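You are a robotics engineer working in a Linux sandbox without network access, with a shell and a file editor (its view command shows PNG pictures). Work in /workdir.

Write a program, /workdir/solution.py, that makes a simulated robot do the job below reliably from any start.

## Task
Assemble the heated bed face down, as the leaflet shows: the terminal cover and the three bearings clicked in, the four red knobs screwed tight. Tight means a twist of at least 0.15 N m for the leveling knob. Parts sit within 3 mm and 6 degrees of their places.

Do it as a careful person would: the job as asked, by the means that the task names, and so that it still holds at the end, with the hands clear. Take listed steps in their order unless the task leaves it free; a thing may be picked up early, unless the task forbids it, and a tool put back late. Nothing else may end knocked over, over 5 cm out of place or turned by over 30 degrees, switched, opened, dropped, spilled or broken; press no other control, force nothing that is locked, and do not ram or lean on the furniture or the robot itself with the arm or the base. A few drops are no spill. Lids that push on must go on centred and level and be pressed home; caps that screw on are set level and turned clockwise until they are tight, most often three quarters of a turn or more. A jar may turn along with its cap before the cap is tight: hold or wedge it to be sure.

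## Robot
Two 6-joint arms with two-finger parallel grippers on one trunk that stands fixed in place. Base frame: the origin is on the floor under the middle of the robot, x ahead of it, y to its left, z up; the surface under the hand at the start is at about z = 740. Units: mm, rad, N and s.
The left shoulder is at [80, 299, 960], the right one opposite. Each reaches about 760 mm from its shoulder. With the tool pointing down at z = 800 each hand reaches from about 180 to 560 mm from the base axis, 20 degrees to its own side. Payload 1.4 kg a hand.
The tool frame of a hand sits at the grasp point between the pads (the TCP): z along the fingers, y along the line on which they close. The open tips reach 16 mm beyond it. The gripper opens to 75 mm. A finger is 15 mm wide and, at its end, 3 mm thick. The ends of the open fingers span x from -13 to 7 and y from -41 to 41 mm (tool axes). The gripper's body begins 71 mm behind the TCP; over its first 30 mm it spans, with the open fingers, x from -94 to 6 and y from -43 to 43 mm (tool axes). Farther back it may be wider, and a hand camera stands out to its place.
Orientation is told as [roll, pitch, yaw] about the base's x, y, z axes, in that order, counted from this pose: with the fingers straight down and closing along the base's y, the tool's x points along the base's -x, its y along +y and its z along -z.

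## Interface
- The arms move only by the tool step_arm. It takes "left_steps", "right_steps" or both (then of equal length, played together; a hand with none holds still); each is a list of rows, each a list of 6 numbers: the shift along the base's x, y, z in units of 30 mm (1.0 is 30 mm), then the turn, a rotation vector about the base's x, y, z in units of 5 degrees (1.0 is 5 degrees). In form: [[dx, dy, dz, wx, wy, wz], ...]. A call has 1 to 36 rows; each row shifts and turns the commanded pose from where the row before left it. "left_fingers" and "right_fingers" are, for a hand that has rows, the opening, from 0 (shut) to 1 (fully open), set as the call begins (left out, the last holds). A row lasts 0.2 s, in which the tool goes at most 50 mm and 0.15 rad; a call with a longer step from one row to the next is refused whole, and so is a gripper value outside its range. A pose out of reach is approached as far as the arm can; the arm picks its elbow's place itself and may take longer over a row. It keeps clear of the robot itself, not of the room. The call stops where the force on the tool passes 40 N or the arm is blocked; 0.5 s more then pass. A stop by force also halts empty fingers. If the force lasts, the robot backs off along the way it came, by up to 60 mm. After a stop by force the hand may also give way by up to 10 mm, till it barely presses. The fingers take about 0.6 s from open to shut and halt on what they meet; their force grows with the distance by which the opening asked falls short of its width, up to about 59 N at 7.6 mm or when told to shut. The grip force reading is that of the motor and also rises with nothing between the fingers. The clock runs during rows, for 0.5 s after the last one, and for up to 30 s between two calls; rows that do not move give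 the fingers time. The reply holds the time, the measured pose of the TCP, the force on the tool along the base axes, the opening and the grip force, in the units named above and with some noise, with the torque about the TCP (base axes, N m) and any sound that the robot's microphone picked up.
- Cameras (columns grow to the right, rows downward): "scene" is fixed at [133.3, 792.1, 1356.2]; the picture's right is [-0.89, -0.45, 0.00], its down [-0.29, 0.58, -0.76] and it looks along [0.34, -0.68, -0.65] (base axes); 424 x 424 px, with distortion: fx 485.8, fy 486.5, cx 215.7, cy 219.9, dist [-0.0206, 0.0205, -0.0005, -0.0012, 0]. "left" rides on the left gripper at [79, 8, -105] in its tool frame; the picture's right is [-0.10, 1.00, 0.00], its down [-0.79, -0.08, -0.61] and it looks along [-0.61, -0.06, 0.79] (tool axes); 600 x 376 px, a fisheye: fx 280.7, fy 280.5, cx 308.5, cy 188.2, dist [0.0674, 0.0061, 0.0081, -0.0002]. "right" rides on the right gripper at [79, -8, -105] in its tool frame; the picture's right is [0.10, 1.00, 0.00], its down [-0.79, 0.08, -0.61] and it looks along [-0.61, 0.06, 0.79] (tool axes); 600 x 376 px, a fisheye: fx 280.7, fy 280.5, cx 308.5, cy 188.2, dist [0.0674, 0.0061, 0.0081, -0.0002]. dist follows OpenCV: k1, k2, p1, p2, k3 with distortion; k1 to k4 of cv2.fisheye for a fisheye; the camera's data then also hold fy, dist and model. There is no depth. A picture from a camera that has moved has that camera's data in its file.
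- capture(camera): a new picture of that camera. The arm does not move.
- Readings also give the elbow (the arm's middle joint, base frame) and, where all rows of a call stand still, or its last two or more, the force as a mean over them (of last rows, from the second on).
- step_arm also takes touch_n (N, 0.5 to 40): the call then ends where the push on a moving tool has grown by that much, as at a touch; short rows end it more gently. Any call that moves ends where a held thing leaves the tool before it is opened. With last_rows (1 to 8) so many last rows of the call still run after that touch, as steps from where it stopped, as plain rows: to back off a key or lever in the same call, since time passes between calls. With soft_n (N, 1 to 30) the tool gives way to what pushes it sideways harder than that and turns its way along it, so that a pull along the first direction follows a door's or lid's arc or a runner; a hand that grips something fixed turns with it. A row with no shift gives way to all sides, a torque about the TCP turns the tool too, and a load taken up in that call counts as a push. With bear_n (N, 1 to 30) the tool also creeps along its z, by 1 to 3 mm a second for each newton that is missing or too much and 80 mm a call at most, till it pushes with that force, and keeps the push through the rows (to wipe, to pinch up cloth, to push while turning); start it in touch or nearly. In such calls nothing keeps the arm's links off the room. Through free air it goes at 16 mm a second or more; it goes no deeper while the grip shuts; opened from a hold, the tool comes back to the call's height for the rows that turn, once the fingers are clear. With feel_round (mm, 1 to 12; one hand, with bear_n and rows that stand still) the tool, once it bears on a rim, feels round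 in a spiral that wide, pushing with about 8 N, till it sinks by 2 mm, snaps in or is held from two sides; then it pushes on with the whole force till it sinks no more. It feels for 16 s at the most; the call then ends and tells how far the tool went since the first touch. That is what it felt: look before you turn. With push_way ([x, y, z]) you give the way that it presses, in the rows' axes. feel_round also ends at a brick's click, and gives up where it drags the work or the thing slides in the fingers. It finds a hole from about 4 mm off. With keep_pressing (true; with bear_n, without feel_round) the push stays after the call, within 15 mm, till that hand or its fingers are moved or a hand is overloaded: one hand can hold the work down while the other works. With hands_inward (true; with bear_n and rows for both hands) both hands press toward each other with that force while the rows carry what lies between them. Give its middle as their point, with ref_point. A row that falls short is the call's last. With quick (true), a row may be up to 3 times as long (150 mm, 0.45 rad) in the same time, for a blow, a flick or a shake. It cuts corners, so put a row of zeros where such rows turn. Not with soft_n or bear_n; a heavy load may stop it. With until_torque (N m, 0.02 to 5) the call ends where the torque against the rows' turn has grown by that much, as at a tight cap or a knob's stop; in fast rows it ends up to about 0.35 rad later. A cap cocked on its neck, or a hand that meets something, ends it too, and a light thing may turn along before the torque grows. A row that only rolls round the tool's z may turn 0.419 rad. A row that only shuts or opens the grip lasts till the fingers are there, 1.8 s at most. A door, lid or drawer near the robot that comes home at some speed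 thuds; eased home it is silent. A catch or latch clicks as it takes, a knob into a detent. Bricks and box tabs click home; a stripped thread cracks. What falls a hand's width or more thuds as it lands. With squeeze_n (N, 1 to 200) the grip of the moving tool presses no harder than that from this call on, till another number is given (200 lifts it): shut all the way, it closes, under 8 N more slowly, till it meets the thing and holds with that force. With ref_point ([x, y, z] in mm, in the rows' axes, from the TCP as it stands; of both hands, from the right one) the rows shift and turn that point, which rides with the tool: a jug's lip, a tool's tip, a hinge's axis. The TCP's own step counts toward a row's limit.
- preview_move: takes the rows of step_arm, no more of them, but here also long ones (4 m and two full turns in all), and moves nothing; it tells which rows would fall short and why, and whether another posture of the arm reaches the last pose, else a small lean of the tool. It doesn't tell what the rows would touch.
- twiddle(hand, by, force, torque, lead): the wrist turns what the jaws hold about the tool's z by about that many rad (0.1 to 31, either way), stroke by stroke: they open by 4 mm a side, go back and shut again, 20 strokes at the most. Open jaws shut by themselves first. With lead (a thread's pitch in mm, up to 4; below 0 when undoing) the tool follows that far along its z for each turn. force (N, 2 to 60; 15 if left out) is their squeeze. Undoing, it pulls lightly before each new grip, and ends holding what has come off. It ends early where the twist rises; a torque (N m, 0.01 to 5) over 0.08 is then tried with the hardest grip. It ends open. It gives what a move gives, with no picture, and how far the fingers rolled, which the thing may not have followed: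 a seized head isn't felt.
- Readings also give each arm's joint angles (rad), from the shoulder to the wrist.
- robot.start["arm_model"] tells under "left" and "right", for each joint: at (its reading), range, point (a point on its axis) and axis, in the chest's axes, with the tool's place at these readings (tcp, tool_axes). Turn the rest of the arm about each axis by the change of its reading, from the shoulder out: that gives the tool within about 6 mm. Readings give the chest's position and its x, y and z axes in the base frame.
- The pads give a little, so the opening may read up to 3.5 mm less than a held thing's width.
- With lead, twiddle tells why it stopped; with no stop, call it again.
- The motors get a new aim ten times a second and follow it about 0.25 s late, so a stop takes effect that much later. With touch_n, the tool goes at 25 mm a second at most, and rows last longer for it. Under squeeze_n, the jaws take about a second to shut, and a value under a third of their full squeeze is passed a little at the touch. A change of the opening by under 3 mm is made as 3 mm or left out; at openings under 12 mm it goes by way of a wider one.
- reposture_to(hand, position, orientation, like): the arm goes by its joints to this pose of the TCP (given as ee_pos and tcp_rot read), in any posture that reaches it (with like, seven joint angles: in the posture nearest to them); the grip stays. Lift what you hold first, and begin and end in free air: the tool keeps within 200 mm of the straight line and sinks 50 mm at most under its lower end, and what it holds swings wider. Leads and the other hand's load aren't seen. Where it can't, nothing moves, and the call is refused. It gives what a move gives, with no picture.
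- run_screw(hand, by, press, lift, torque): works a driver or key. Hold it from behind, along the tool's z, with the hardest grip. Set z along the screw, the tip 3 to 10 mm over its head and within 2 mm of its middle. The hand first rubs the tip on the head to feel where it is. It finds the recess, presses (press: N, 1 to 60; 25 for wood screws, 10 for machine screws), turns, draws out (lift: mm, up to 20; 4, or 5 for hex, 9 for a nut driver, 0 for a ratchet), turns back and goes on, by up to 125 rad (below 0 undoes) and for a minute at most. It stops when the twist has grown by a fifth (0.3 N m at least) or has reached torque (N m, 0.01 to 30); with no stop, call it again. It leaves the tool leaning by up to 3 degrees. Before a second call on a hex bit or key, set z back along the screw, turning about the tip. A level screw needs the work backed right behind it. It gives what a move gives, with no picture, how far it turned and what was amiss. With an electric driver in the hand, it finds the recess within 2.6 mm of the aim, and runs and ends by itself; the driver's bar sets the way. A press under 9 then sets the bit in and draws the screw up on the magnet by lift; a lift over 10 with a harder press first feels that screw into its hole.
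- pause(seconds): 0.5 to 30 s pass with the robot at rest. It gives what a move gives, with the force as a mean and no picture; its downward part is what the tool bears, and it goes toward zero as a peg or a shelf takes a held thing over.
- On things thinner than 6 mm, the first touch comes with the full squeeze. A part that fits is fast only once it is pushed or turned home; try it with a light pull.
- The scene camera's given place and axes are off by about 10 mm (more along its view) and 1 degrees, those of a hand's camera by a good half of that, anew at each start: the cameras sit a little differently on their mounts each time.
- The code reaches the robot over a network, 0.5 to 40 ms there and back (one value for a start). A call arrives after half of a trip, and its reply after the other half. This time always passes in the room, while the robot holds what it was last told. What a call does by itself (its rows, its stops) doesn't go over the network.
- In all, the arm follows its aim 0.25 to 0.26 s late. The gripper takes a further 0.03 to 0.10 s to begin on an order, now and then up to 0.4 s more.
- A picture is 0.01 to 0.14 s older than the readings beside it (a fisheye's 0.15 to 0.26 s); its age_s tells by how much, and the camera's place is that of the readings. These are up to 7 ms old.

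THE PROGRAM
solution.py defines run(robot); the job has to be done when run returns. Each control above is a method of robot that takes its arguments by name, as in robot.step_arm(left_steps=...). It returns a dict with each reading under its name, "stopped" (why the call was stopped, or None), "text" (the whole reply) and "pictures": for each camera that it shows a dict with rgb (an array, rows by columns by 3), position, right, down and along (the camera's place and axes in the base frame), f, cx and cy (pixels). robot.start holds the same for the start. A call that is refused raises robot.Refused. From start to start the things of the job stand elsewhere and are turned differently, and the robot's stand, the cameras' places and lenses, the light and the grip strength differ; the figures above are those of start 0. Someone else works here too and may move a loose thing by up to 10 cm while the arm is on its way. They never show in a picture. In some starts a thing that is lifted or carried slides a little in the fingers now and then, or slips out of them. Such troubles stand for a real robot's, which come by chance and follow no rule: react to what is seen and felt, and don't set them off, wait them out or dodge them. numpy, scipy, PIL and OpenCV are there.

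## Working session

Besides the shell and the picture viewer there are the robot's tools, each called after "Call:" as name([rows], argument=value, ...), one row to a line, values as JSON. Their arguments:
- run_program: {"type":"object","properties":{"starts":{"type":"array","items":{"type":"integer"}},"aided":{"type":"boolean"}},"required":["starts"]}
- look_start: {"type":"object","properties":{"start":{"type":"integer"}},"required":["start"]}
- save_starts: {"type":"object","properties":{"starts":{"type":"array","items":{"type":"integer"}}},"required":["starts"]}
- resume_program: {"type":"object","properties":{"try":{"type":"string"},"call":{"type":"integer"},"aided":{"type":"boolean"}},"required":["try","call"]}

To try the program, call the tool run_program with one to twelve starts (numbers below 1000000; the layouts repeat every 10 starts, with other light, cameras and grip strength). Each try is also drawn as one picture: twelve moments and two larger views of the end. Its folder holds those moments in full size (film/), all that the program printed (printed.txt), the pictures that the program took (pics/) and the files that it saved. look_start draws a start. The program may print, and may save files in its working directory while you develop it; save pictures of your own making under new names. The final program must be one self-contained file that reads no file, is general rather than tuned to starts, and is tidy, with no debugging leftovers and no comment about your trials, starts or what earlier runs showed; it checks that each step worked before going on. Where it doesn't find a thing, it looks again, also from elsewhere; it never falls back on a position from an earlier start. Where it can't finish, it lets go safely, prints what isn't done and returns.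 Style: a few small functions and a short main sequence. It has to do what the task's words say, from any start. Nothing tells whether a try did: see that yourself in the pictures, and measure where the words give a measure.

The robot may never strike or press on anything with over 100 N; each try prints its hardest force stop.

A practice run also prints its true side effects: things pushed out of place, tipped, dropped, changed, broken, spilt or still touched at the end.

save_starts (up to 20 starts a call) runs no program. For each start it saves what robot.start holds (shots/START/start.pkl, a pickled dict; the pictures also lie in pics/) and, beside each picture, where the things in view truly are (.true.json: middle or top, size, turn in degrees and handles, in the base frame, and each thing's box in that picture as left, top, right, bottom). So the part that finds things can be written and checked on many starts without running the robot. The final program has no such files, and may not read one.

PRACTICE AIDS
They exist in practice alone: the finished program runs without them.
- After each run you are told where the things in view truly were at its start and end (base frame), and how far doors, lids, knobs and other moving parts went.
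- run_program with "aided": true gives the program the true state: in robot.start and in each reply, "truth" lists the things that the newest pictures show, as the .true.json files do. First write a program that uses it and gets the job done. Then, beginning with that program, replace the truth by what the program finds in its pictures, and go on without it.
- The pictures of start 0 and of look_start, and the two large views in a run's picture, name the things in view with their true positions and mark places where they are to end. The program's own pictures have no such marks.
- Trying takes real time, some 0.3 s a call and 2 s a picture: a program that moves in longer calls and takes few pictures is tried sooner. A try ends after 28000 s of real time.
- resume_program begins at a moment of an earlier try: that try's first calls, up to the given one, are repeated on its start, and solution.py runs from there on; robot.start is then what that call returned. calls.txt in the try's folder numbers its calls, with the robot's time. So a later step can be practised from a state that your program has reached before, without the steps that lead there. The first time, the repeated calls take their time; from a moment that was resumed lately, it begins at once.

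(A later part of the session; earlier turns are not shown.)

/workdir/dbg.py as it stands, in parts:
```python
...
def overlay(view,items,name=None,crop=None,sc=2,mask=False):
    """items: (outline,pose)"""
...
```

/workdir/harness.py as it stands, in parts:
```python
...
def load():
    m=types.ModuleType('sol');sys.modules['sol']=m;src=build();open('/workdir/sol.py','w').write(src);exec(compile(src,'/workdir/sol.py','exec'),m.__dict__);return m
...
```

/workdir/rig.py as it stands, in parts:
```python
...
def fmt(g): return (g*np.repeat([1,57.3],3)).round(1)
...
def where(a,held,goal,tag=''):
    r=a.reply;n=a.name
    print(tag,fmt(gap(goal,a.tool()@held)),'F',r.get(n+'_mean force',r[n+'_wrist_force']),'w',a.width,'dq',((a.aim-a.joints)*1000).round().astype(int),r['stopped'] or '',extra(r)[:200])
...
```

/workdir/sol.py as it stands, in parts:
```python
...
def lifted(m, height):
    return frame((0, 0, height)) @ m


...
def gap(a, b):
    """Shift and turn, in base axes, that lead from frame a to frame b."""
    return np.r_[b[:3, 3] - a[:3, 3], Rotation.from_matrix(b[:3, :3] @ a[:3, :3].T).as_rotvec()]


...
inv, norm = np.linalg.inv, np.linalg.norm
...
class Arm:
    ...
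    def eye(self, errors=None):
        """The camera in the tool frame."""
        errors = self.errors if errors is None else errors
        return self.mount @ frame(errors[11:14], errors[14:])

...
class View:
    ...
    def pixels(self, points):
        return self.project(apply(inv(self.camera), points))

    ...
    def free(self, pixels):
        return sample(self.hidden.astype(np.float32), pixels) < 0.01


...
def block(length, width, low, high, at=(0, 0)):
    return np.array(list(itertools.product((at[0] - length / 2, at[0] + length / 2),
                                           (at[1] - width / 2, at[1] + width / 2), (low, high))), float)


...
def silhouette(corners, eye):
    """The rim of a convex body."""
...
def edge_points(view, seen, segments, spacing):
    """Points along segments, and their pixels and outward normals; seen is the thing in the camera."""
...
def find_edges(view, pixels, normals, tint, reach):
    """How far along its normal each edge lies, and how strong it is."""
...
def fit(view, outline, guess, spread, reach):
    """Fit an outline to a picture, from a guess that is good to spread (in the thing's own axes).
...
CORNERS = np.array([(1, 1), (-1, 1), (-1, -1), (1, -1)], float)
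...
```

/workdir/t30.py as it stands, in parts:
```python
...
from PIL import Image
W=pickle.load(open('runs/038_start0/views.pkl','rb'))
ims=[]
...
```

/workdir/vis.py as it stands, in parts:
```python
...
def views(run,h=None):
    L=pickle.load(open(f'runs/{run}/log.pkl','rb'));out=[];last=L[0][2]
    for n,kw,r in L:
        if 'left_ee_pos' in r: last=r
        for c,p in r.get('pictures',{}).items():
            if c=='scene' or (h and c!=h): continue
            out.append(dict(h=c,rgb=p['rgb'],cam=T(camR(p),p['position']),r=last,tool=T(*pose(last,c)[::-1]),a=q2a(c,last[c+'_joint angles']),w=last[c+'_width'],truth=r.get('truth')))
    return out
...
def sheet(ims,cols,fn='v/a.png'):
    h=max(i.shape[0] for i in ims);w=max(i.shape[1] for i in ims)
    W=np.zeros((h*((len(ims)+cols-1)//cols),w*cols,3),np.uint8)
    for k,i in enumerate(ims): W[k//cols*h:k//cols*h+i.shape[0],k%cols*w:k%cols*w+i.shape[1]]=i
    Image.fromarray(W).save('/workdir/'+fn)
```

View /workdir/v/a.png

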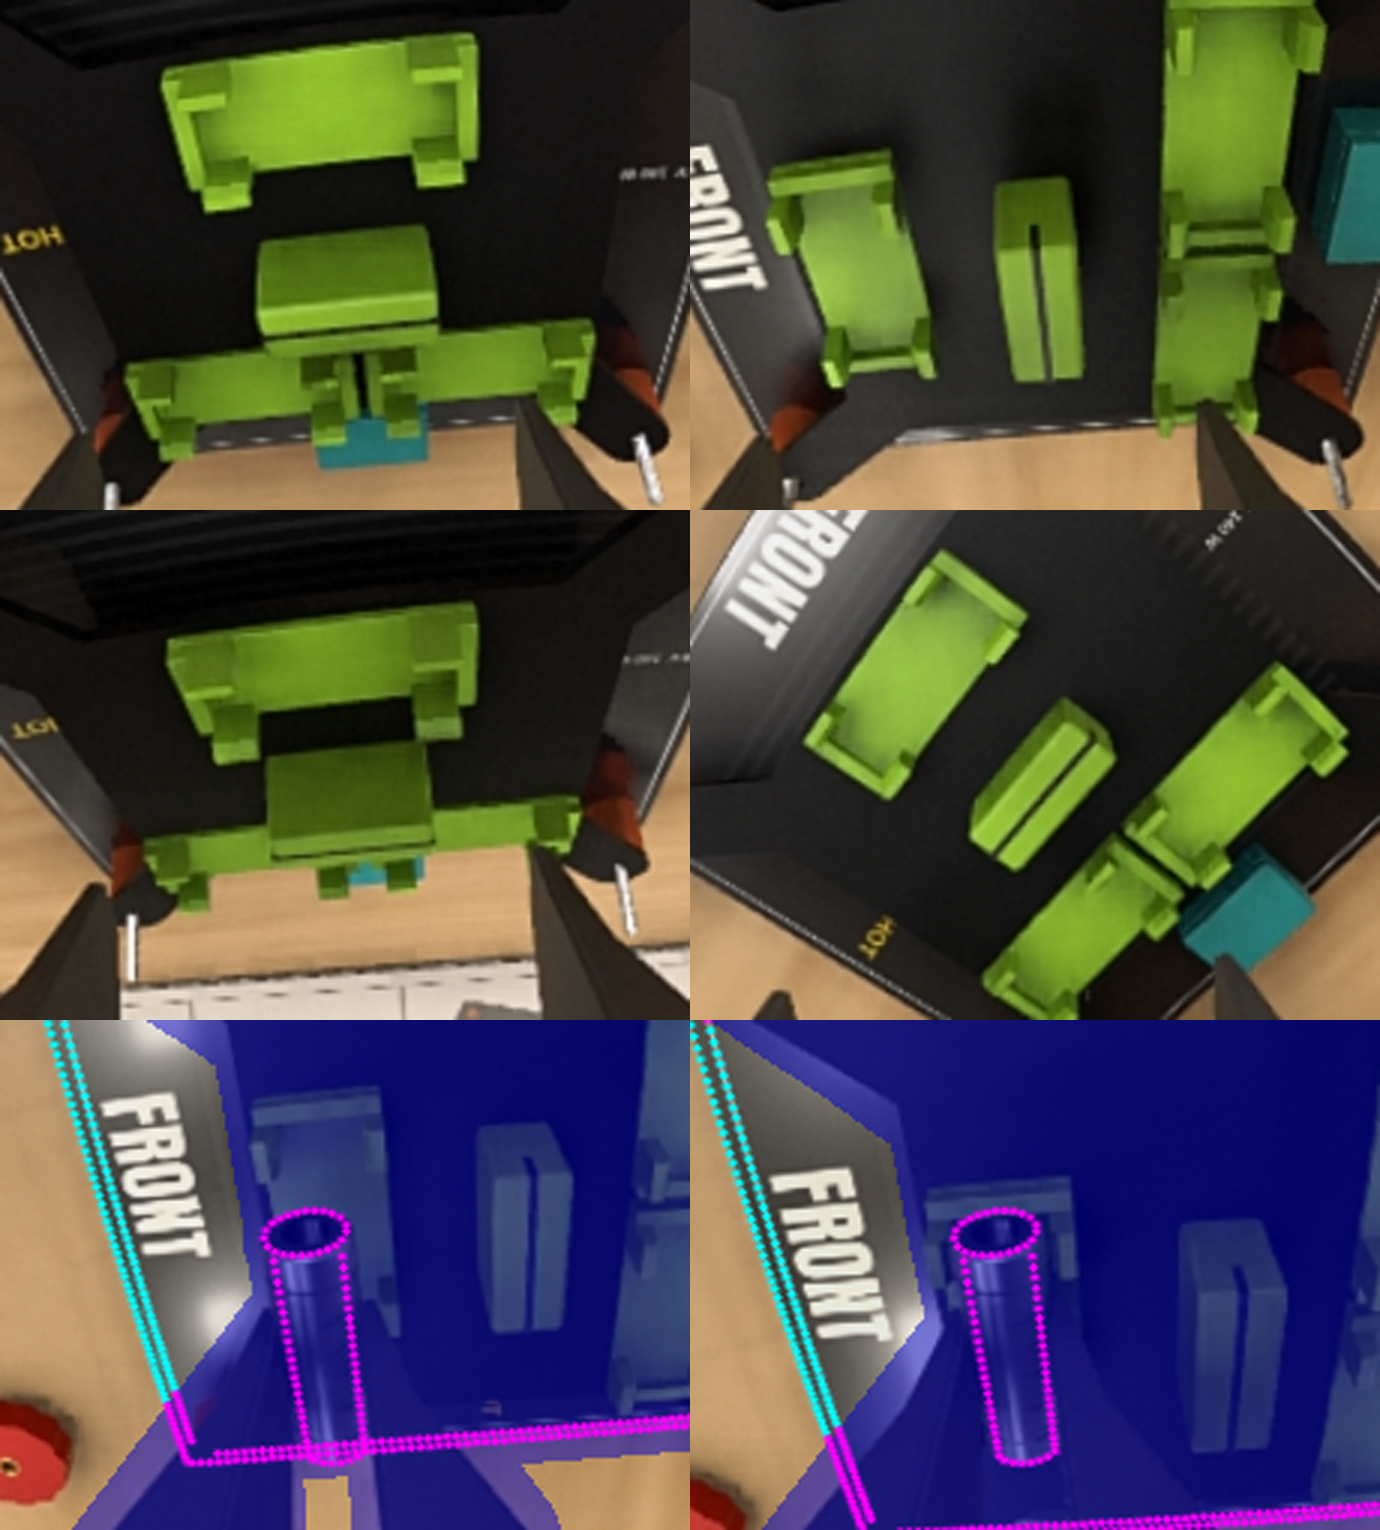

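```bash
cd /workdir; for r in 046 047; do echo "=== $r"; sed -n '/^def main/,$p' runs/${r}_start0/solution.py | head -40| cut -c1-260; cut -c1-150 runs/${r}_start0/o.txt | head -14; done; cut -c1-150 runs/048_start0/o.txt | grep -v "^   " | tail -16
```

```text
=== 046
def main(robot):
    A,V,TR,bed,held,seat=restore(robot,'044_start0')
    a=A['left'];o=A['right'];goal=bed@seat;total=0;t0=time.time()
    pt=apply(held,(0,0,7.5));c=apply(a.tool(),pt)
    def rep(t,r):
        print(t,'t %.0f %.0f'%(r['t'],time.time()-t0),(apply(a.tool(),pt)-c).round(1),'q5 %.2f'%a.joints[5],'dq',((a.aim-a.joints)*1000).round().astype(int),r['left_torque'],a.width,r['left_finger_force'],r['stopped'] or '',r.get('heard',''))
    q0=a.solve(frame(c-(0,0,0))@spin(2,az(a,c))@spin(1,-10.4*DEG)@DOWN@frame(-pt));print(q0,a.joints)
    def go(f,t,pace=.125,**k):
        P=wrist_path(a,q0,pt,np.linspace(f,t,int(abs(t-f)/pace)+2))
        return a.follow(P[1:],**k)
    a.follow([q0]);rep('start',a.reply);a.joints=a.joints
    L=1.83
    def stroke(f,t,**k):
        P=np.array(wrist_path(a,q0,pt,np.linspace(f,t,int(abs(t-f)/.125)+2)));d=np.diff(P,axis=0);d=np.vstack([d,0*d[:1]])
        aims=[P[i+1]+FRICTION*np.sign(d[i])*(abs(d[i])>1e-4)+WRIST_LAG*d[i+1] for i in range(len(P)-1)]
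        return a.play(aims+[aims[-1],P[-1]],**k)
    rep('first',stroke(0,-L));total=L
    for k in range(14):
        t0=time.time()
        hold(a,2,opening=51);rep(' back',stroke(-L,L));assert norm(apply(a.tool(),pt)[:2]-c[:2])<6
        rep(' shut',hold(a,3,opening=33));assert a.width>34
        pickle.dump((A,V,TR,bed,held,seat,q0,pt,c),open('state%d.pkl'%k,'wb'));print('calls',len(robot.log)-1)
        r=stroke(L,-L,until_torque=.2);total+=L-a.joints[5];rep('  %.2f'%(total/6.283),r)
        if k%3==2 or r['stopped']: snap(robot,a.name,'t');print('    ',tk(robot),'|',tk(robot,'heated'))
        if r['stopped']: print(r['text']);break
    print('\n\n\n')
def run(robot): harness.drive(main,robot)
[-0.23   1.124  0.859  1.002 -0.049  0.009] [-0.231  1.063  0.979  0.902 -0.045  0.012]
start t 557 4 [ 0.6 -0.5  0.8] q5 0.01 dq [  2   7 -10   9  -4  -3] [-0.01, 0.01, -0.01] 34.7 55.6  
first t 562 16 [-1.5  1.2 -0.1] q5 -1.81 dq [  2  -6  17 -20 -10 -18] [0.09, 0.0, 0.05] 34.7 55.6  
 back t 570 19 [-0.2 -0.1  1.2] q5 1.83 dq [  2  -4  18 -18  -6   4] [0.01, -0.02, -0.07] 50.7 0.1  
 shut t 571 22 [-1.2  0.   1.3] q5 1.83 dq [  2  -4  20 -24  -4   3] [-0.05, -0.03, -0.06] 35.2 14.7  
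calls 5
  0.87 t 579 42 [-1.3  0.6  0.5] q5 -1.81 dq [ -1  -5  18 -21  -1 -17] [0.02, 0.14, 0.14] 35.1 14.6  
 back t 587 19 [1.8 0.3 3.4] q5 1.83 dq [  1  -5  30 -23  -7   4] [0.04, -0.04, -0.04] 51.1 0.0  
 shut t 589 23 [-0.2  0.3  3.7] q5 1.83 dq [  1  -3  27 -30  -5   3] [-0.04, 0.0, -0.03] 35.4 12.0  
calls 9
  1.45 t 596 42 [-0.8  1.2  2.8] q5 -1.82 dq [ -1   2  14 -19  -4 -13] [0.07, 0.11, 0.08] 35.1 17.0  
 back t 604 19 [-0.2  0.4  2.7] q5 1.83 dq [  2   2  12 -16  -9   3] [0.0, 0.02, -0.09] 51.1 0.0  
 shut t 606 22 [-0.4  0.6  2.7] q5 1.83 dq [  2   2  14 -18  -9   3] [0.01, -0.06, -0.03] 35.4 12.8  
calls 13
=== 047
def main(robot):
    A,V,TR,bed,held,seat,q0,pt,c=restore(robot,'046_start0','state9.pkl')
    a=A['left'];o=A['right'];hold(a,3,opening=0)
    for k,q in enumerate(wrist_path(a,q0,pt,1.83-.07*np.arange(1,26))):
        r=a.play([q]*2)
        print('%.2f'%q[5],(apply(a.tool(),pt)-c).round(1),'q5 %.3f'%a.joints[5],'dq',((a.aim-a.joints)*1000).round().astype(int),r['left_torque'],a.width,r['left_finger_force'],r['stopped'] or '',r.get('heard',''))
        if k%4==3: snap(robot,a.name,'t');print('    ',tk(robot),'|',tk(robot,'heated'))
        if r['stopped'] or r.get('heard') or abs(a.aim-a.joints)[5]>.2: break
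    snap(robot,a.name,'t');print('    ',tk(robot),'|',tk(robot,'heated'))
    print('\n\n\n')
def run(robot): harness.drive(main,robot)
1.76 [ 0.2  4.  -2.2] q5 1.789 dq [ -6  -3   4  -9  -7 -29] [-0.07, -0.09, 0.06] 34.1 58.7  
1.69 [ 0.4  4.1 -2. ] q5 1.723 dq [ -6  -4   5 -11  -7 -33] [-0.09, -0.2, 0.06] 34.1 58.9  
1.62 [ 0.8  4.  -2. ] q5 1.649 dq [ -6  -4   6  -9  -8 -29] [-0.13, -0.16, 0.09] 34.1 57.5  
1.55 [ 0.9  4.  -2.3] q5 1.587 dq [ -6  -5   7 -10  -9 -37] [-0.22, -0.3, 0.1] 33.9 56.8  
     [548.0, 176.0, 772.0] yaw -144.0 tilt 0 z [765.0, 778.0] | [473.0, 101.0, 763.0] yaw -90.0 tilt 0 z [740.0, 786.0]
1.48 [ 1.6  3.9 -2.1] q5 1.510 dq [ -6  -4   6  -6 -10 -30] [-0.16, -0.35, 0.1] 33.9 57.0  
1.41 [ 1.8  3.7 -2. ] q5 1.442 dq [ -5  -4   5  -5 -11 -32] [-0.21, -0.47, 0.08] 33.9 58.0  
1.34 [ 2.3  3.5 -2. ] q5 1.375 dq [ -5  -4   5  -3 -12 -35] [-0.26, -0.47, 0.09] 33.9 56.7  
1.27 [ 2.4  3.6 -2. ] q5 1.328 dq [ -6  -3   4  -6 -11 -58] [-0.36, 0.25, 0.42] 33.9 57.5  
     [548.0, 176.0, 772.0] yaw -159.0 tilt 0 z [765.0, 778.0] | [473.0, 101.0, 763.0] yaw -90.0 tilt 0 z [740.0, 786.0]
1.20 [ 3.1  3.4 -1.9] q5 1.234 dq [ -6  -3   3   1 -10 -34] [-0.31, -0.53, 0.11] 33.9 56.8  
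1.13 [ 3.3  3.2 -2.1] q5 1.155 dq [ -6  -2   1   6  -9 -25] [-0.35, -0.43, 0.07] 33.9 57.2  
1.06 [ 3.5  3.  -1.8] q5 1.091 dq [ -7  -2   2   6  -9 -31] [-0.35, -0.43, 0.11] 33.9 56.8  
0.99 [ 4.1  2.6 -1.9] q5 1.021 dq [ -6  -3   3   8  -8 -31] [-0.24, -0.35, 0.1] 33.9 57.4  
calls 21
6.14 [-31.2   4.6  -2.5] q5 1.519 dq [   2   -6    1 -114   12   31] -0.28 35.2 56.7  
6.16 [-30.8   5.   -2.4] q5 1.435 dq [   1   -6    1 -123   11  -25] 0.25 35.2 57.0  
6.18 [-30.    5.3  -2.5] q5 1.309 dq [   2   -5    0 -121    5  -39] 0.39 35.2 57.1  
6.20 [-29.3   5.7  -2.1] q5 1.178 dq [   2   -4   -2 -119   -1  -48] 0.49 35.2 57.0  
6.22 [-29.4   5.9  -2.4] q5 1.044 dq [   2   -4   -4 -118   -5  -54] 0.55 35.1 56.4  
6.24 [-29.2   6.1  -2.4] q5 0.916 dq [   2   -4   -4 -118   -9  -66] 0.63 35.1 56.6  
6.26 [-28.7   6.4  -2.5] q5 0.785 dq [   0   -3   -7 -114  -12  -75] 0.71 35.1 56.7  
6.28 [-28.2   6.6  -2.8] q5 0.651 dq [   0   -2  -10 -108  -16  -81] 0.8 35.1 55.9  
6.30 [-20.8   6.3  -3. ] q5 0.515 dq [ -3  -2 -10 -78 -19 -85] 0.73 35.0 55.6  
6.33 [-12.7   4.8  -3. ] q5 0.365 dq [ -5  -1 -11 -43 -17 -75] 0.62 34.8 55.1  
6.35 [-9.2  3.9 -3.1] q5 0.199 dq [ -5  -1 -11 -27 -10 -49] 0.35 33.9 49.2  
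```

```bash
cd /workdir; cat > t31.py <<'E'
import harness,pickle
S=harness.load()
from sol import *
from rig import *
import vis
from scipy.optimize import minimize
W=pickle.load(open('runs/038_start0/views.pkl','rb'))
def cluster(boxes,tint):
    low,high=np.min(boxes,1),np.max(boxes,1)
    def outline(eye):
        rims=np.vstack([silhouette(box,eye) for box in boxes])
        cuts=np.linspace(rims[:,0],rims[:,1],5,axis=1)
        pieces=np.stack([cuts[:,:-1],cuts[:,1:]],2).reshape(-1,2,3)
        rays=pieces.mean(1)-eye
        out=np.cross(rays,pieces[:,1]-pieces[:,0])
        rays=(rays+.6*out/norm(out,axis=1,keepdims=True))[:,None]
        a,b=(low-eye)/rays,(high-eye)/rays
        return [(pieces[(np.minimum(a,b).max(2)>np.maximum(a,b).min(2)).all(1)],tint)]
    return outline
names='L W base wt wall px pl pt post hx hy cL cW ctop'.split()
P0=np.array([52.5,23,5,3,8.5,18,8,3.5,15,28.2,36,34,14,25.])
def boxes(P):
    L,W,base,wt,wall,px,pl,pt,post,hx,hy,cL,cW,ctop=P;B=[block(cL,cW,2.5,ctop)]
    for x,y in((-hx,hy),(hx,hy),(0,-hy)):
        B+=[block(L,W,2.5,base,(x,y))]+[block(wt,W,2.5,wall,(x+s*(L-wt)/2,y)) for s in(-1,1)]+[block(pl,pt,2.5,post,(x+a*px,y+b*(W-pt)/2)) for a,b in CORNERS]
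    return B
def resid(P,poses):
    o=cluster(boxes(P),'lime');R=[]
    for (v,b),p in zip(W,poses):
        seen=inv(v.camera)@p;seg,t=o(inv(seen)[:3,3])[0]
        pts,px,n=edge_points(v,seen,seg,1);f=v.free(px);off,st=find_edges(v,px[f],n[f],t,3)
        R.append(np.where(st>16,np.minimum(abs(off),1.5),1.5))
    return np.concatenate(R)
P=P0.copy()
for it in range(4):
    o=cluster(boxes(P),'lime');F=[fit(v,o,lifted(b,22),(2,2,.25,.002,.002,.01),4) for v,b in W]
    print([(fmt(gap(lifted(b,22),p))[:3].tolist(),round(s,2)) for (v,b),(p,s) in zip(W,F)]);poses=[p for p,s in F]
    for k in range(len(P)):
        d=np.array([-1,-.5,-.2,0,.2,.5,1]);c=[resid(P+np.eye(len(P))[k]*x,poses).mean() for x in d];P[k]+=d[np.argmin(c)]
    print(dict(zip(names,P.round(1).tolist())),resid(P,poses).mean())
ims=[]
for (v,b),p in zip(W,poses):
    x,y=v.pixels(p[:3,3]).astype(int);ims.append(overlay(v,[(cluster(boxes(P),'lime'),p)],crop=(x-100,max(y-80,0),x+100,y+80),sc=3))
vis.sheet(ims,2)
E
time python3 t31.py
```

```text
[([0.0, 0.0, 0.0], 0), ([0.0, 0.0, 0.0], 0), ([0.0, 0.0, 0.0], 0), ([0.0, 0.0, 0.0], 0)]
{'L': 51.5, 'W': 22.0, 'base': 4.0, 'wt': 2.0, 'wall': 7.5, 'px': 17.0, 'pl': 7.0, 'pt': 2.5, 'post': 14.0, 'hx': 27.2, 'hy': 35.0, 'cL': 33.0, 'cW': 13.0, 'ctop': 24.0} nan
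[([0.0, 0.0, 0.0], 0), ([0.0, 0.0, 0.0], 0), ([0.0, 0.0, 0.0], 0), ([0.0, 0.0, 0.0], 0)]
{'L': 50.5, 'W': 21.0, 'base': 3.0, 'wt': 1.0, 'wall': 6.5, 'px': 16.0, 'pl': 6.0, 'pt': 1.5, 'post': 13.0, 'hx': 26.2, 'hy': 34.0, 'cL': 32.0, 'cW': 12.0, 'ctop': 23.0} nan
[([0.0, 0.0, 0.0], 0), ([0.0, 0.0, 0.0], 0), ([0.0, 0.0, 0.0], 0), ([0.0, 0.0, 0.0], 0)]
{'L': 49.5, 'W': 20.0, 'base': 2.0, 'wt': 0.0, 'wall': 5.5, 'px': 15.0, 'pl': 5.0, 'pt': 0.5, 'post': 12.0, 'hx': 25.2, 'hy': 33.0, 'cL': 31.0, 'cW': 11.0, 'ctop': 22.0} nan
[([0.0, 0.0, 0.0], 0), ([0.0, 0.0, 0.0], 0), ([0.0, 0.0, 0.0], 0), ([0.0, 0.0, 0.0], 0)]
{'L': 48.5, 'W': 19.0, 'base': 1.0, 'wt': -1.0, 'wall': 4.5, 'px': 14.0, 'pl': 4.0, 'pt': -0.5, 'post': 11.0, 'hx': 24.2, 'hy': 32.0, 'cL': 30.0, 'cW': 10.0, 'ctop': 21.0} nan/workdir/t31.py:39: RuntimeWarning: Mean of empty slice.
  d=np.array([-1,-.5,-.2,0,.2,.5,1]);c=[resid(P+np.eye(len(P))[k]*x,poses).mean() for x in d];P[k]+=d[np.argmin(c)]
numpy/_core/_methods.py:144: RuntimeWarning: invalid value encountered in scalar divide
  ret = ret.dtype.type(ret / rcount)
/workdir/t31.py:40: RuntimeWarning: Mean of empty slice.
  print(dict(zip(names,P.round(1).tolist())),resid(P,poses).mean())

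real	0m7.526s
user	0m7.533s
sys	0m0.118s
```

View /workdir/v/a.png

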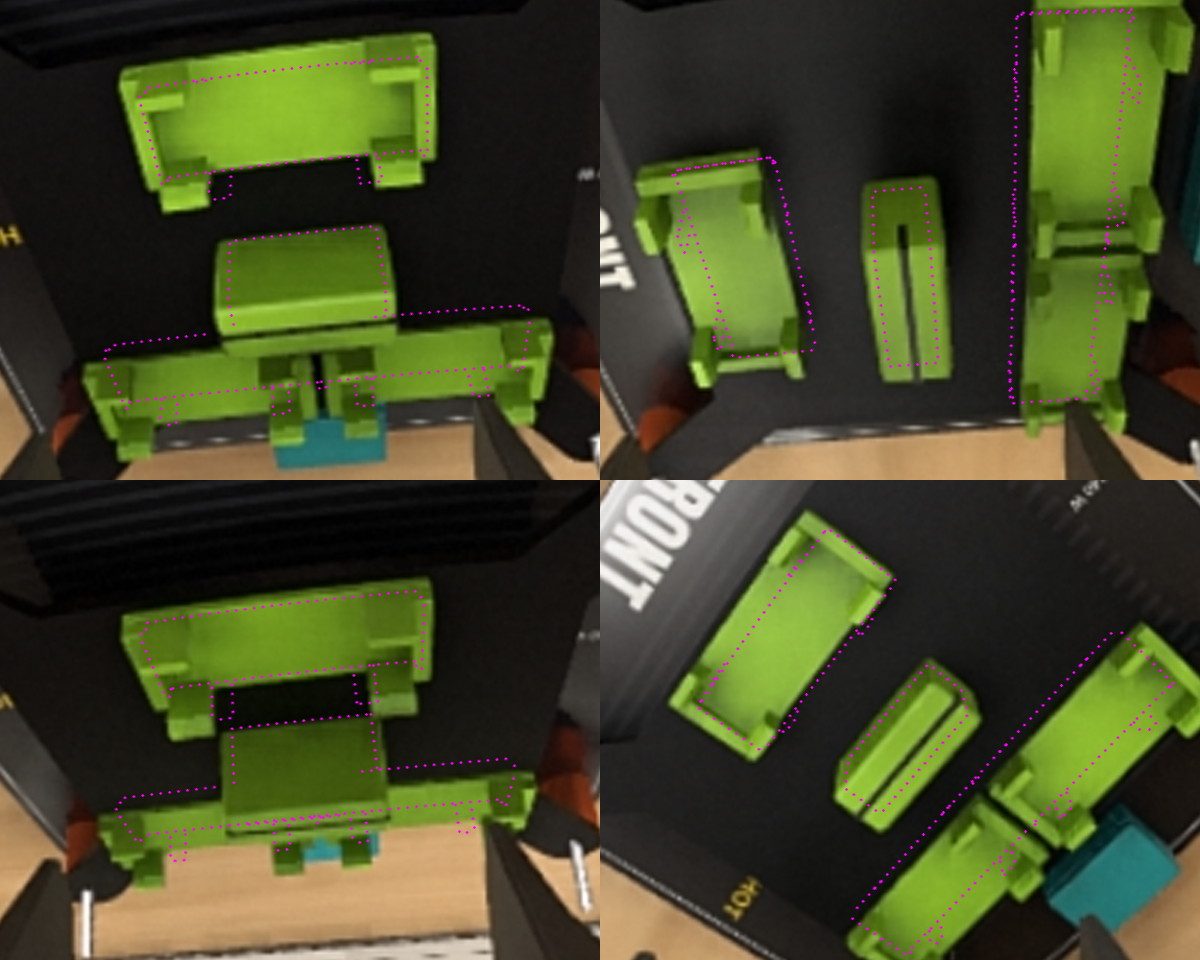

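```bash
cd /workdir; sed -i "s/^def cluster/for v,b in W: v.refresh()\ndef cluster/" t31.py; time python3 t31.py
```

```text
[([0.4, -0.3, 0.7], np.float64(0.67)), ([0.5, 1.6, 0.7], np.float64(0.79)), ([0.5, -0.2, 0.7], np.float64(0.62)), ([0.4, -0.3, 0.8], np.float64(0.89))]
{'L': 53.0, 'W': 23.0, 'base': 4.5, 'wt': 4.0, 'wall': 8.5, 'px': 19.0, 'pl': 8.5, 'pt': 3.3, 'post': 15.5, 'hx': 28.2, 'hy': 36.2, 'cL': 33.5, 'cW': 13.5, 'ctop': 24.5} 0.406711167158702
[([0.7, -0.4, 0.5], np.float64(0.89)), ([0.4, 1.3, 0.4], np.float64(0.88)), ([0.8, -0.3, 0.5], np.float64(0.81)), ([0.5, -0.4, 0.5], np.float64(0.96))]
{'L': 53.0, 'W': 23.0, 'base': 4.5, 'wt': 3.5, 'wall': 8.5, 'px': 19.0, 'pl': 8.0, 'pt': 3.5, 'post': 15.3, 'hx': 28.2, 'hy': 36.2, 'cL': 34.0, 'cW': 13.5, 'ctop': 24.3} 0.36557972581728576
[([0.7, -0.4, 0.5], np.float64(0.89)), ([0.4, 1.3, 0.5], np.float64(0.86)), ([0.8, -0.3, 0.5], np.float64(0.84)), ([0.5, -0.5, 0.4], np.float64(0.96))]
{'L': 53.0, 'W': 23.0, 'base': 4.5, 'wt': 3.0, 'wall': 8.5, 'px': 19.0, 'pl': 8.0, 'pt': 3.5, 'post': 15.3, 'hx': 28.2, 'hy': 36.2, 'cL': 34.0, 'cW': 13.5, 'ctop': 24.3} 0.3604086860134525
[([0.7, -0.4, 0.5], np.float64(0.9)), ([0.4, 1.3, 0.5], np.float64(0.87)), ([0.8, -0.3, 0.5], np.float64(0.84)), ([0.5, -0.5, 0.4], np.float64(0.96))]
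{'L': 53.2, 'W': 23.0, 'base': 4.5, 'wt': 3.0, 'wall': 8.5, 'px': 19.0, 'pl': 8.2, 'pt': 3.3, 'post': 15.3, 'hx': 28.2, 'hy': 36.2, 'cL': 34.0, 'cW': 13.5, 'ctop': 24.3} 0.3577538395298914
real	0m10.745s
user	0m10.360s
sys	0m0.563s
```

View /workdir/v/a.png

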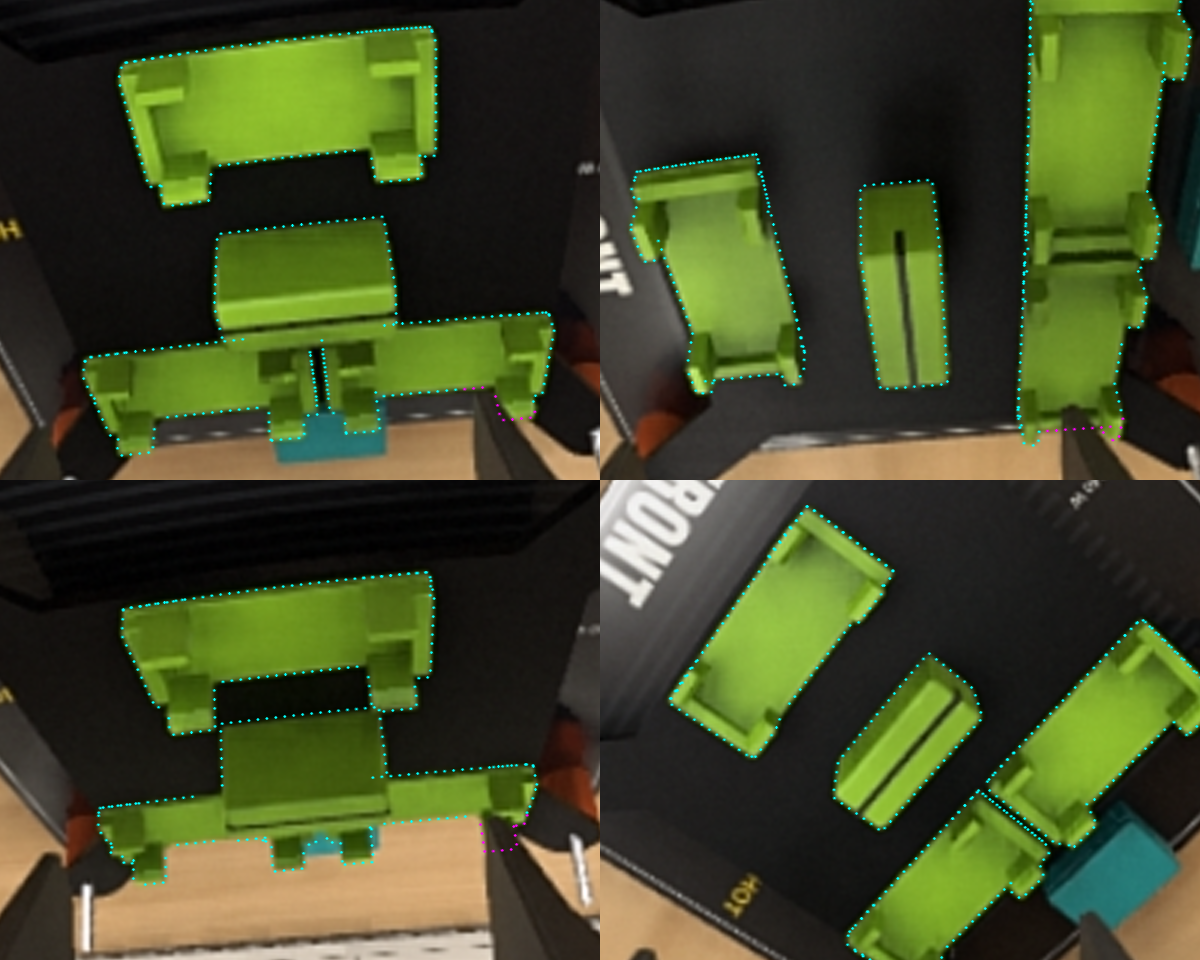

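```bash
cd /workdir
python3 - <<'E'
import glob,pickle,collections,sys
sys.path.insert(0,'.')
import harness;harness.load()
c=collections.Counter();k=collections.Counter()
for f in sorted(glob.glob('runs/*/log.pkl')):
    try: L=pickle.load(open(f,'rb'))
    except Exception as e: continue
    for n,kw,r in L:
        if r.get('stopped'): c[(n,r['stopped'][:150])]+=1
        if r.get('heard'): c[(n,'HEARD',str(r['heard']))]+=1
        if n=='capture': k[tuple(r.keys())]+=1
for x in c.items(): print(x)
print(k)
E
cat runs/034_start0/o.txt | grep -v "look bed" | cut -c1-170 | head -40; sed -n '/^def main/,$p' runs/034_start0/solution.py | cut -c1-200
```

```text
(('step_arm', "stopped in row 12 (left hand): the force on the tool changed by as much as was asked; the commanded pose now lies on the row's line, as far along as t"), 1)
(('step_arm', 'stopped in row 3 (left hand): the arm was blocked; the commanded pose is now the measured one'), 5)
(('step_arm', 'stopped in row 3 (left hand): it sank and bears again, or is held from two sides; the commanded pose is now the measured one'), 1)
(('step_arm', 'HEARD', 'snap'), 3)
(('step_arm', 'stopped in row 3 (left hand): the force on the tool passed its limit at 136 N (the readings are from after the stop); the commanded pose is now the me'), 1)
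(('step_arm', 'stopped in row 1 (left hand): the arm was blocked (hand on something outside); the commanded pose is now the measured one'), 1)
(('step_arm', 'stopped in row 3 (left hand): the arm was blocked (hand on something outside); the commanded pose is now the measured one'), 2)
(('step_arm', 'stopped in row 3 (left hand): the force on the tool passed its limit at 41 N (the readings are from after the stop); the commanded pose is now the mea'), 1)
(('step_arm', 'stopped in row 6 (left hand): the arm was blocked; the commanded pose is now the measured one'), 2)
(('twiddle', 'the grip shut on nothing'), 1)
(('twiddle', 'the arm has no room for the strokes'), 2)
(('step_arm', 'stopped in row 5 (left hand): the torque grew by the amount asked; the commanded pose is now the measured one'), 2)
(('step_arm', 'stopped in row 7 (left hand): the torque grew by the amount asked; the commanded pose is now the measured one'), 1)
Counter({('stopped', 'taken', 'truth', 'pictures'): 1608, ('stopped', 'text', 'taken', 'truth', 'pictures'): 296})
cover hover [ 0.9  0.1  0.2 -0.   0.   0.3] 1.0
shut tcp [524.5 439.3 757.7] cmd [524.  438.5 757.6] F [-0.03, 0.1, 0.06] T [-0.01, -0.02, 0.0] w 31.1 53.1 dq [ 0  0  0  3  0 -1] None 
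held [-0.4  0.9  0.3 -0.  -0.   0.3] 1.0
free z [-0.4  0.2  0.3  0.   0.  -0.1] 1.0
pad in part [-0.1 -1.1  9.4]
  settle 0.75 miss [1.9  1.83] h 0.7 turn [-0.4  0.2  0.7]
  settle 0.85 miss [ 0.23 -0.26] h 0.8 turn [-1.1  0.8 -0.1]
 DAB 9.7 [-0.7  0.3 -9.7 -0.9  1.2 -0.1] F [-5.2, 2.3, 3.3] w 31.1 dq [ 0 43 -1 14 -1  1]  
   T heated bed [470.0, 100.0, 763.0] -90.0 0 [740.0, 786.0]
   T terminal cover [545.0, 100.0, 753.0] 90.0 1 [745.0, 760.0]
F3 [-0.6 -0.2  0.8 -0.8  1.  -0.2] F [6.8, -2.4, 3.4] w 31.1 dq [-7 12 31 -9 22  2]  
F6 [-0.8 -0.1  0.2 -0.7  0.7 -0.2] F [5.1, -2.3, 6.2] w 31.1 dq [-5 35 30 19 15  0]  
F10 [-1.3  0.2 -0.5 -0.5  0.7 -0.2] F [4.6, -3.2, 10.2] w 31.1 dq [-4 60 41 42 11  1]  
F15 [-2.   0.8 -1.8 -0.4  0.8 -0.2] F [4.3, -3.0, 13.7] w 31.1 dq [-4 91 54 71  8  0]  
F20 [-3.7  1.9 -3.7 -0.1  0.9 -0.1] F [1.7, -2.7, 18.1] w 31.1 dq [ -3 123  63 101   2   0]  heard: snap
   T heated bed [470.0, 100.0, 763.0] -90.0 0 [740.0, 786.0]
   T terminal cover [545.0, 100.0, 751.0] 90.0 1 [744.0, 758.0]
   T heated bed [470.0, 100.0, 763.0] -90.0 0 [740.0, 786.0]
   T terminal cover [545.0, 100.0, 751.0] 90.0 0 [744.0, 758.0]
--- spacer 0 563.0445104624669 28.615002433131828
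spacer hover [-0.1  0.7  0.   0.  -0.   0. ] 1.0
shut tcp [473.5 238.1 758.9] cmd [473.3 238.5 758.8] F [-1.94, -0.47, -0.06] T [0.03, 0.0, 0.01] w 14.0 45.6 dq [0 0 0 0 0 0] None 
held [-0.3  0.2  0.2 -0.  -0.   0. ] 0.96
free z [-0.9  0.2  0.6 -0.  -0.   0. ] 1.0
pad in part [ 0.1 -0.1 11.1]
  settle 0.68 miss [-0.21  0.28] h 3.8 turn [-0.7  0.2 -0.1]
 DAB 12.5 [ -1.4   1.3 -12.6  -0.2   1.   -0. ] F [0.3, 1.0, 2.9] w 14.0 dq [ 0 36 -9 21 -2 -2]  
1 [-0.7  1.2  5.  -0.3  0.4  0. ] F [-2.3, 1.6, 0.4] w 14.0 dq [-2  2  0 -5  6  0]  
   T heated bed [470.0, 100.0, 763.0] -90.0 0 [740.0, 786.0]
--- spacer 1 507.6538073360129 15.733443566514628
spacer hover [-0.1 -0.1  0.   0.   0.  -0. ] 1.0
shut tcp [312.  478.5 759. ] cmd [310.9 478.2 758.6] F [-0.74, -0.48, 0.09] T [0.01, -0.04, -0.01] w 13.9 47.4 dq [ 0  1  1  2  0 -1] None 
held [-0.2 -0.3  0.   0.  -0.  -0. ] 0.96
free z [-0.2 -0.1  0.2  0.  -0.  -0. ] 1.0
pad in part [ 1.6  1.  10.5]
  settle 0.45 miss [1.1  1.81] h 1.8 turn [-0.4 -0.4  0. ]
  settle 0.47 miss [ 0.1 -0.3] h 1.8 turn [-1.  -0.2  0.1]
 DAB 8.4 [-1.6  0.2 -8.4 -0.8  0.6  0.1] F [-1.3, 0.3, 2.6] w 13.8 dq [-1 30 -4  8  0  0]  
1 [-0.3  0.   4.9 -0.3  0.1  0.1] F [-4.3, 1.6, 0.3] w 13.8 dq [-1  2  0 -2  4 -1]  
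   T heated bed [470.0, 100.0, 763.0] -90.0 0 [740.0, 786.0]
def main(robot):
    A,V,TR=restore(robot,'032_start0');a=A['left'];X=world(a,TR);bed=a.bed
    pose=X@level(523,428,69*DEG)
    yaw=heading(pose)-np.pi/2;WID['cover']=32
    held=dpick(a,'cover',pose,yaw,24*DEG,10)
    seat=frame((0,75,BED_TOP),(0,0,np.pi))
    bed,held,ok=set_on(a,'cover',held,bed,seat,10,.35)
    goal=bed@seat;T=goal@inv(held);pt=held[:3,3]
    snap(robot,'left','in');tprint(robot,'cover','heated')
    for f in (3,6,10,15,20,25,30):
        if a.reply.get('heard'): break
        press(a,T,f,pt);where(a,held,goal,'F%d'%f)
    snap(robot,'left','pushed');tprint(robot,'cover','heated')
    a.play([a.solve(T)]*2);hold(a,4,opening=45);a.line(lifted(T,60));snap(robot,'left','done');tprint(robot,'cover','heated')
    for (x,y),k in zip([(471,228),(310,474),(309,434),(638,140)],(0,1,2,3)):
        pose=X@level(x,y);s=apply(bed,(*SCREWS[k],BED_TOP))
        r=max(rad(a,pose[:3,3]),rad(a,s));tilt=np.clip((r-440)/4.3,10,45)*DEG
        print('--- spacer',k,r,tilt/DEG)
        held=dpick(a,'spacer',pose,az(a,pose[:3,3]),tilt,8,X=X)
        seat=frame((*SCREWS[k],BED_TOP),(0,0,az(a,s)-az(a,pose[:3,3])+heading(pose)-heading(bed)))
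        bed,held,ok=set_on(a,'spacer',held,bed,seat,42,.5,5,fix=.6)
        goal=bed@seat;T=goal@inv(held)
        a.line(lifted(T,4),4);where(a,held,goal,1)
        hold(a,4,opening=30);a.line(lifted(T,70));snap(robot,'left','done');tprint(robot,'heated')
    a.travel(frame((250,a.side*420,950))@DOWN)
    pickle.dump((A,V,TR,bed),open('state.pkl','wb'));print('\n\n\n')
def run(robot): harness.drive(main,robot)
```

```bash
cd /workdir; python3 - <<'E'
import glob,pickle,collections,sys
sys.path.insert(0,'.')
import harness;harness.load()
import numpy as np
for f in sorted(glob.glob('runs/*/log.pkl')):
    try: L=pickle.load(open(f,'rb'))
    except Exception as e: continue
    for n,kw,r in L:
        if 'blocked' in (r.get('stopped') or ''): print(f,{k:(np.round(np.sum(v,0),1).tolist() if 'steps' in k else v) for k,v in kw.items()},r['left_wrist_force'],r['left_ee_pos'])
print([k for k in r])
L=pickle.load(open('runs/048_start0/log.pkl','rb'))
print([r for n,kw,r in L if n=='step_arm'][3]['text'])
E
```

```text
runs/026_start0/log.pkl {'left_steps': [-0.5, 0.2, -0.5, 0.3, 0.6, -0.0]} [3.1, -1.5, 5.5] [547.1, 105.3, 769.3]
runs/035_start0/log.pkl {'left_steps': [-0.3, 0.1, -0.4, 0.1, 0.3, -0.0]} [-2.2, 0.3, 5.5] [431.7, 97.1, 813.8]
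runs/035_start0/log.pkl {'left_steps': [-0.3, 0.1, -0.4, 0.1, 0.3, -0.0]} [-0.4, -0.1, 5.5] [431.6, 97.6, 813.7]
runs/035_start0/log.pkl {'left_steps': [-0.3, 0.1, -0.5, 0.1, 0.4, -0.0]} [-0.7, 0.8, 4.1] [505.2, 135.1, 809.7]
runs/035_start0/log.pkl {'left_steps': [-0.4, 0.1, -0.4, 0.1, 0.4, -0.0]} [0.2, 0.0, 5.3] [505.0, 135.2, 809.2]
runs/035_start0/log.pkl {'left_steps': [-2.5, 1.1, -4.2, 1.0, 3.3, 0.2]} [0.4, -0.5, 5.9] [504.7, 135.2, 804.9]
runs/035_start0/log.pkl {'left_steps': [-0.5, 0.4, -0.6, 0.6, 0.5, -0.0]} [0.1, 1.1, 5.2] [509.0, 77.4, 809.5]
runs/035_start0/log.pkl {'left_steps': [-0.5, 0.4, -0.5, 0.6, 0.5, -0.1]} [-0.2, 0.1, 5.3] [508.6, 78.7, 808.8]
runs/035_start0/log.pkl {'left_steps': [-3.4, 2.8, -4.7, 4.9, 3.9, -0.1]} [0.9, 0.6, 5.0] [508.4, 78.5, 808.8]
runs/037_start0/log.pkl {'left_steps': [-0.6, 0.4, -0.4, 0.6, 0.6, -0.1]} [1.5, 2.1, 5.5] [506.9, 84.6, 784.3]
['stopped', 'taken', 'truth', 'pictures']
t: 735.7
left_ee_pos: [550.2, 179.0, 784.8]
left_tcp_rot: [-0.075, -0.202, -0.629]
left_wrist_force: [-5.9, 0.2, -2.4]
left_mean force: [-4.9, -0.01, -1.73]
left_torque: [0.28, -0.24, 0.08]
left_width: 34.5
left_finger_force: 14.8
left_joint angles: [0.227, 1.129, 0.0, 0.857, 0.998, 1.424, -0.398]
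left_elbow: [311.9, 242.1, 1073.1]
right_ee_pos: [469.2, 19.4, 756.2]
right_tcp_rot: [0.028, -0.473, 0.551]
right_wrist_force: [-1.0, 0.0, 12.1]
right_mean force: [-0.74, -0.51, 11.88]
right_torque: [0.13, -0.04, -0.01]
right_width: 0.0
right_finger_force: 44.9
right_joint angles: [0.661, 0.929, 0.0, 1.415, 0.325, 1.593, 0.098]
right_elbow: [242.2, -158.1, 1117.9]
left joints allow a turn about the tool's z of: [1.571, -2.443]
chest position: [-0.2, 0.0, 959.9]
chest axes: [[1.0, 0.0, 0.0002], [0.0, 1.0, 0.0001], [-0.0002, -0.0001, 1.0]]
```

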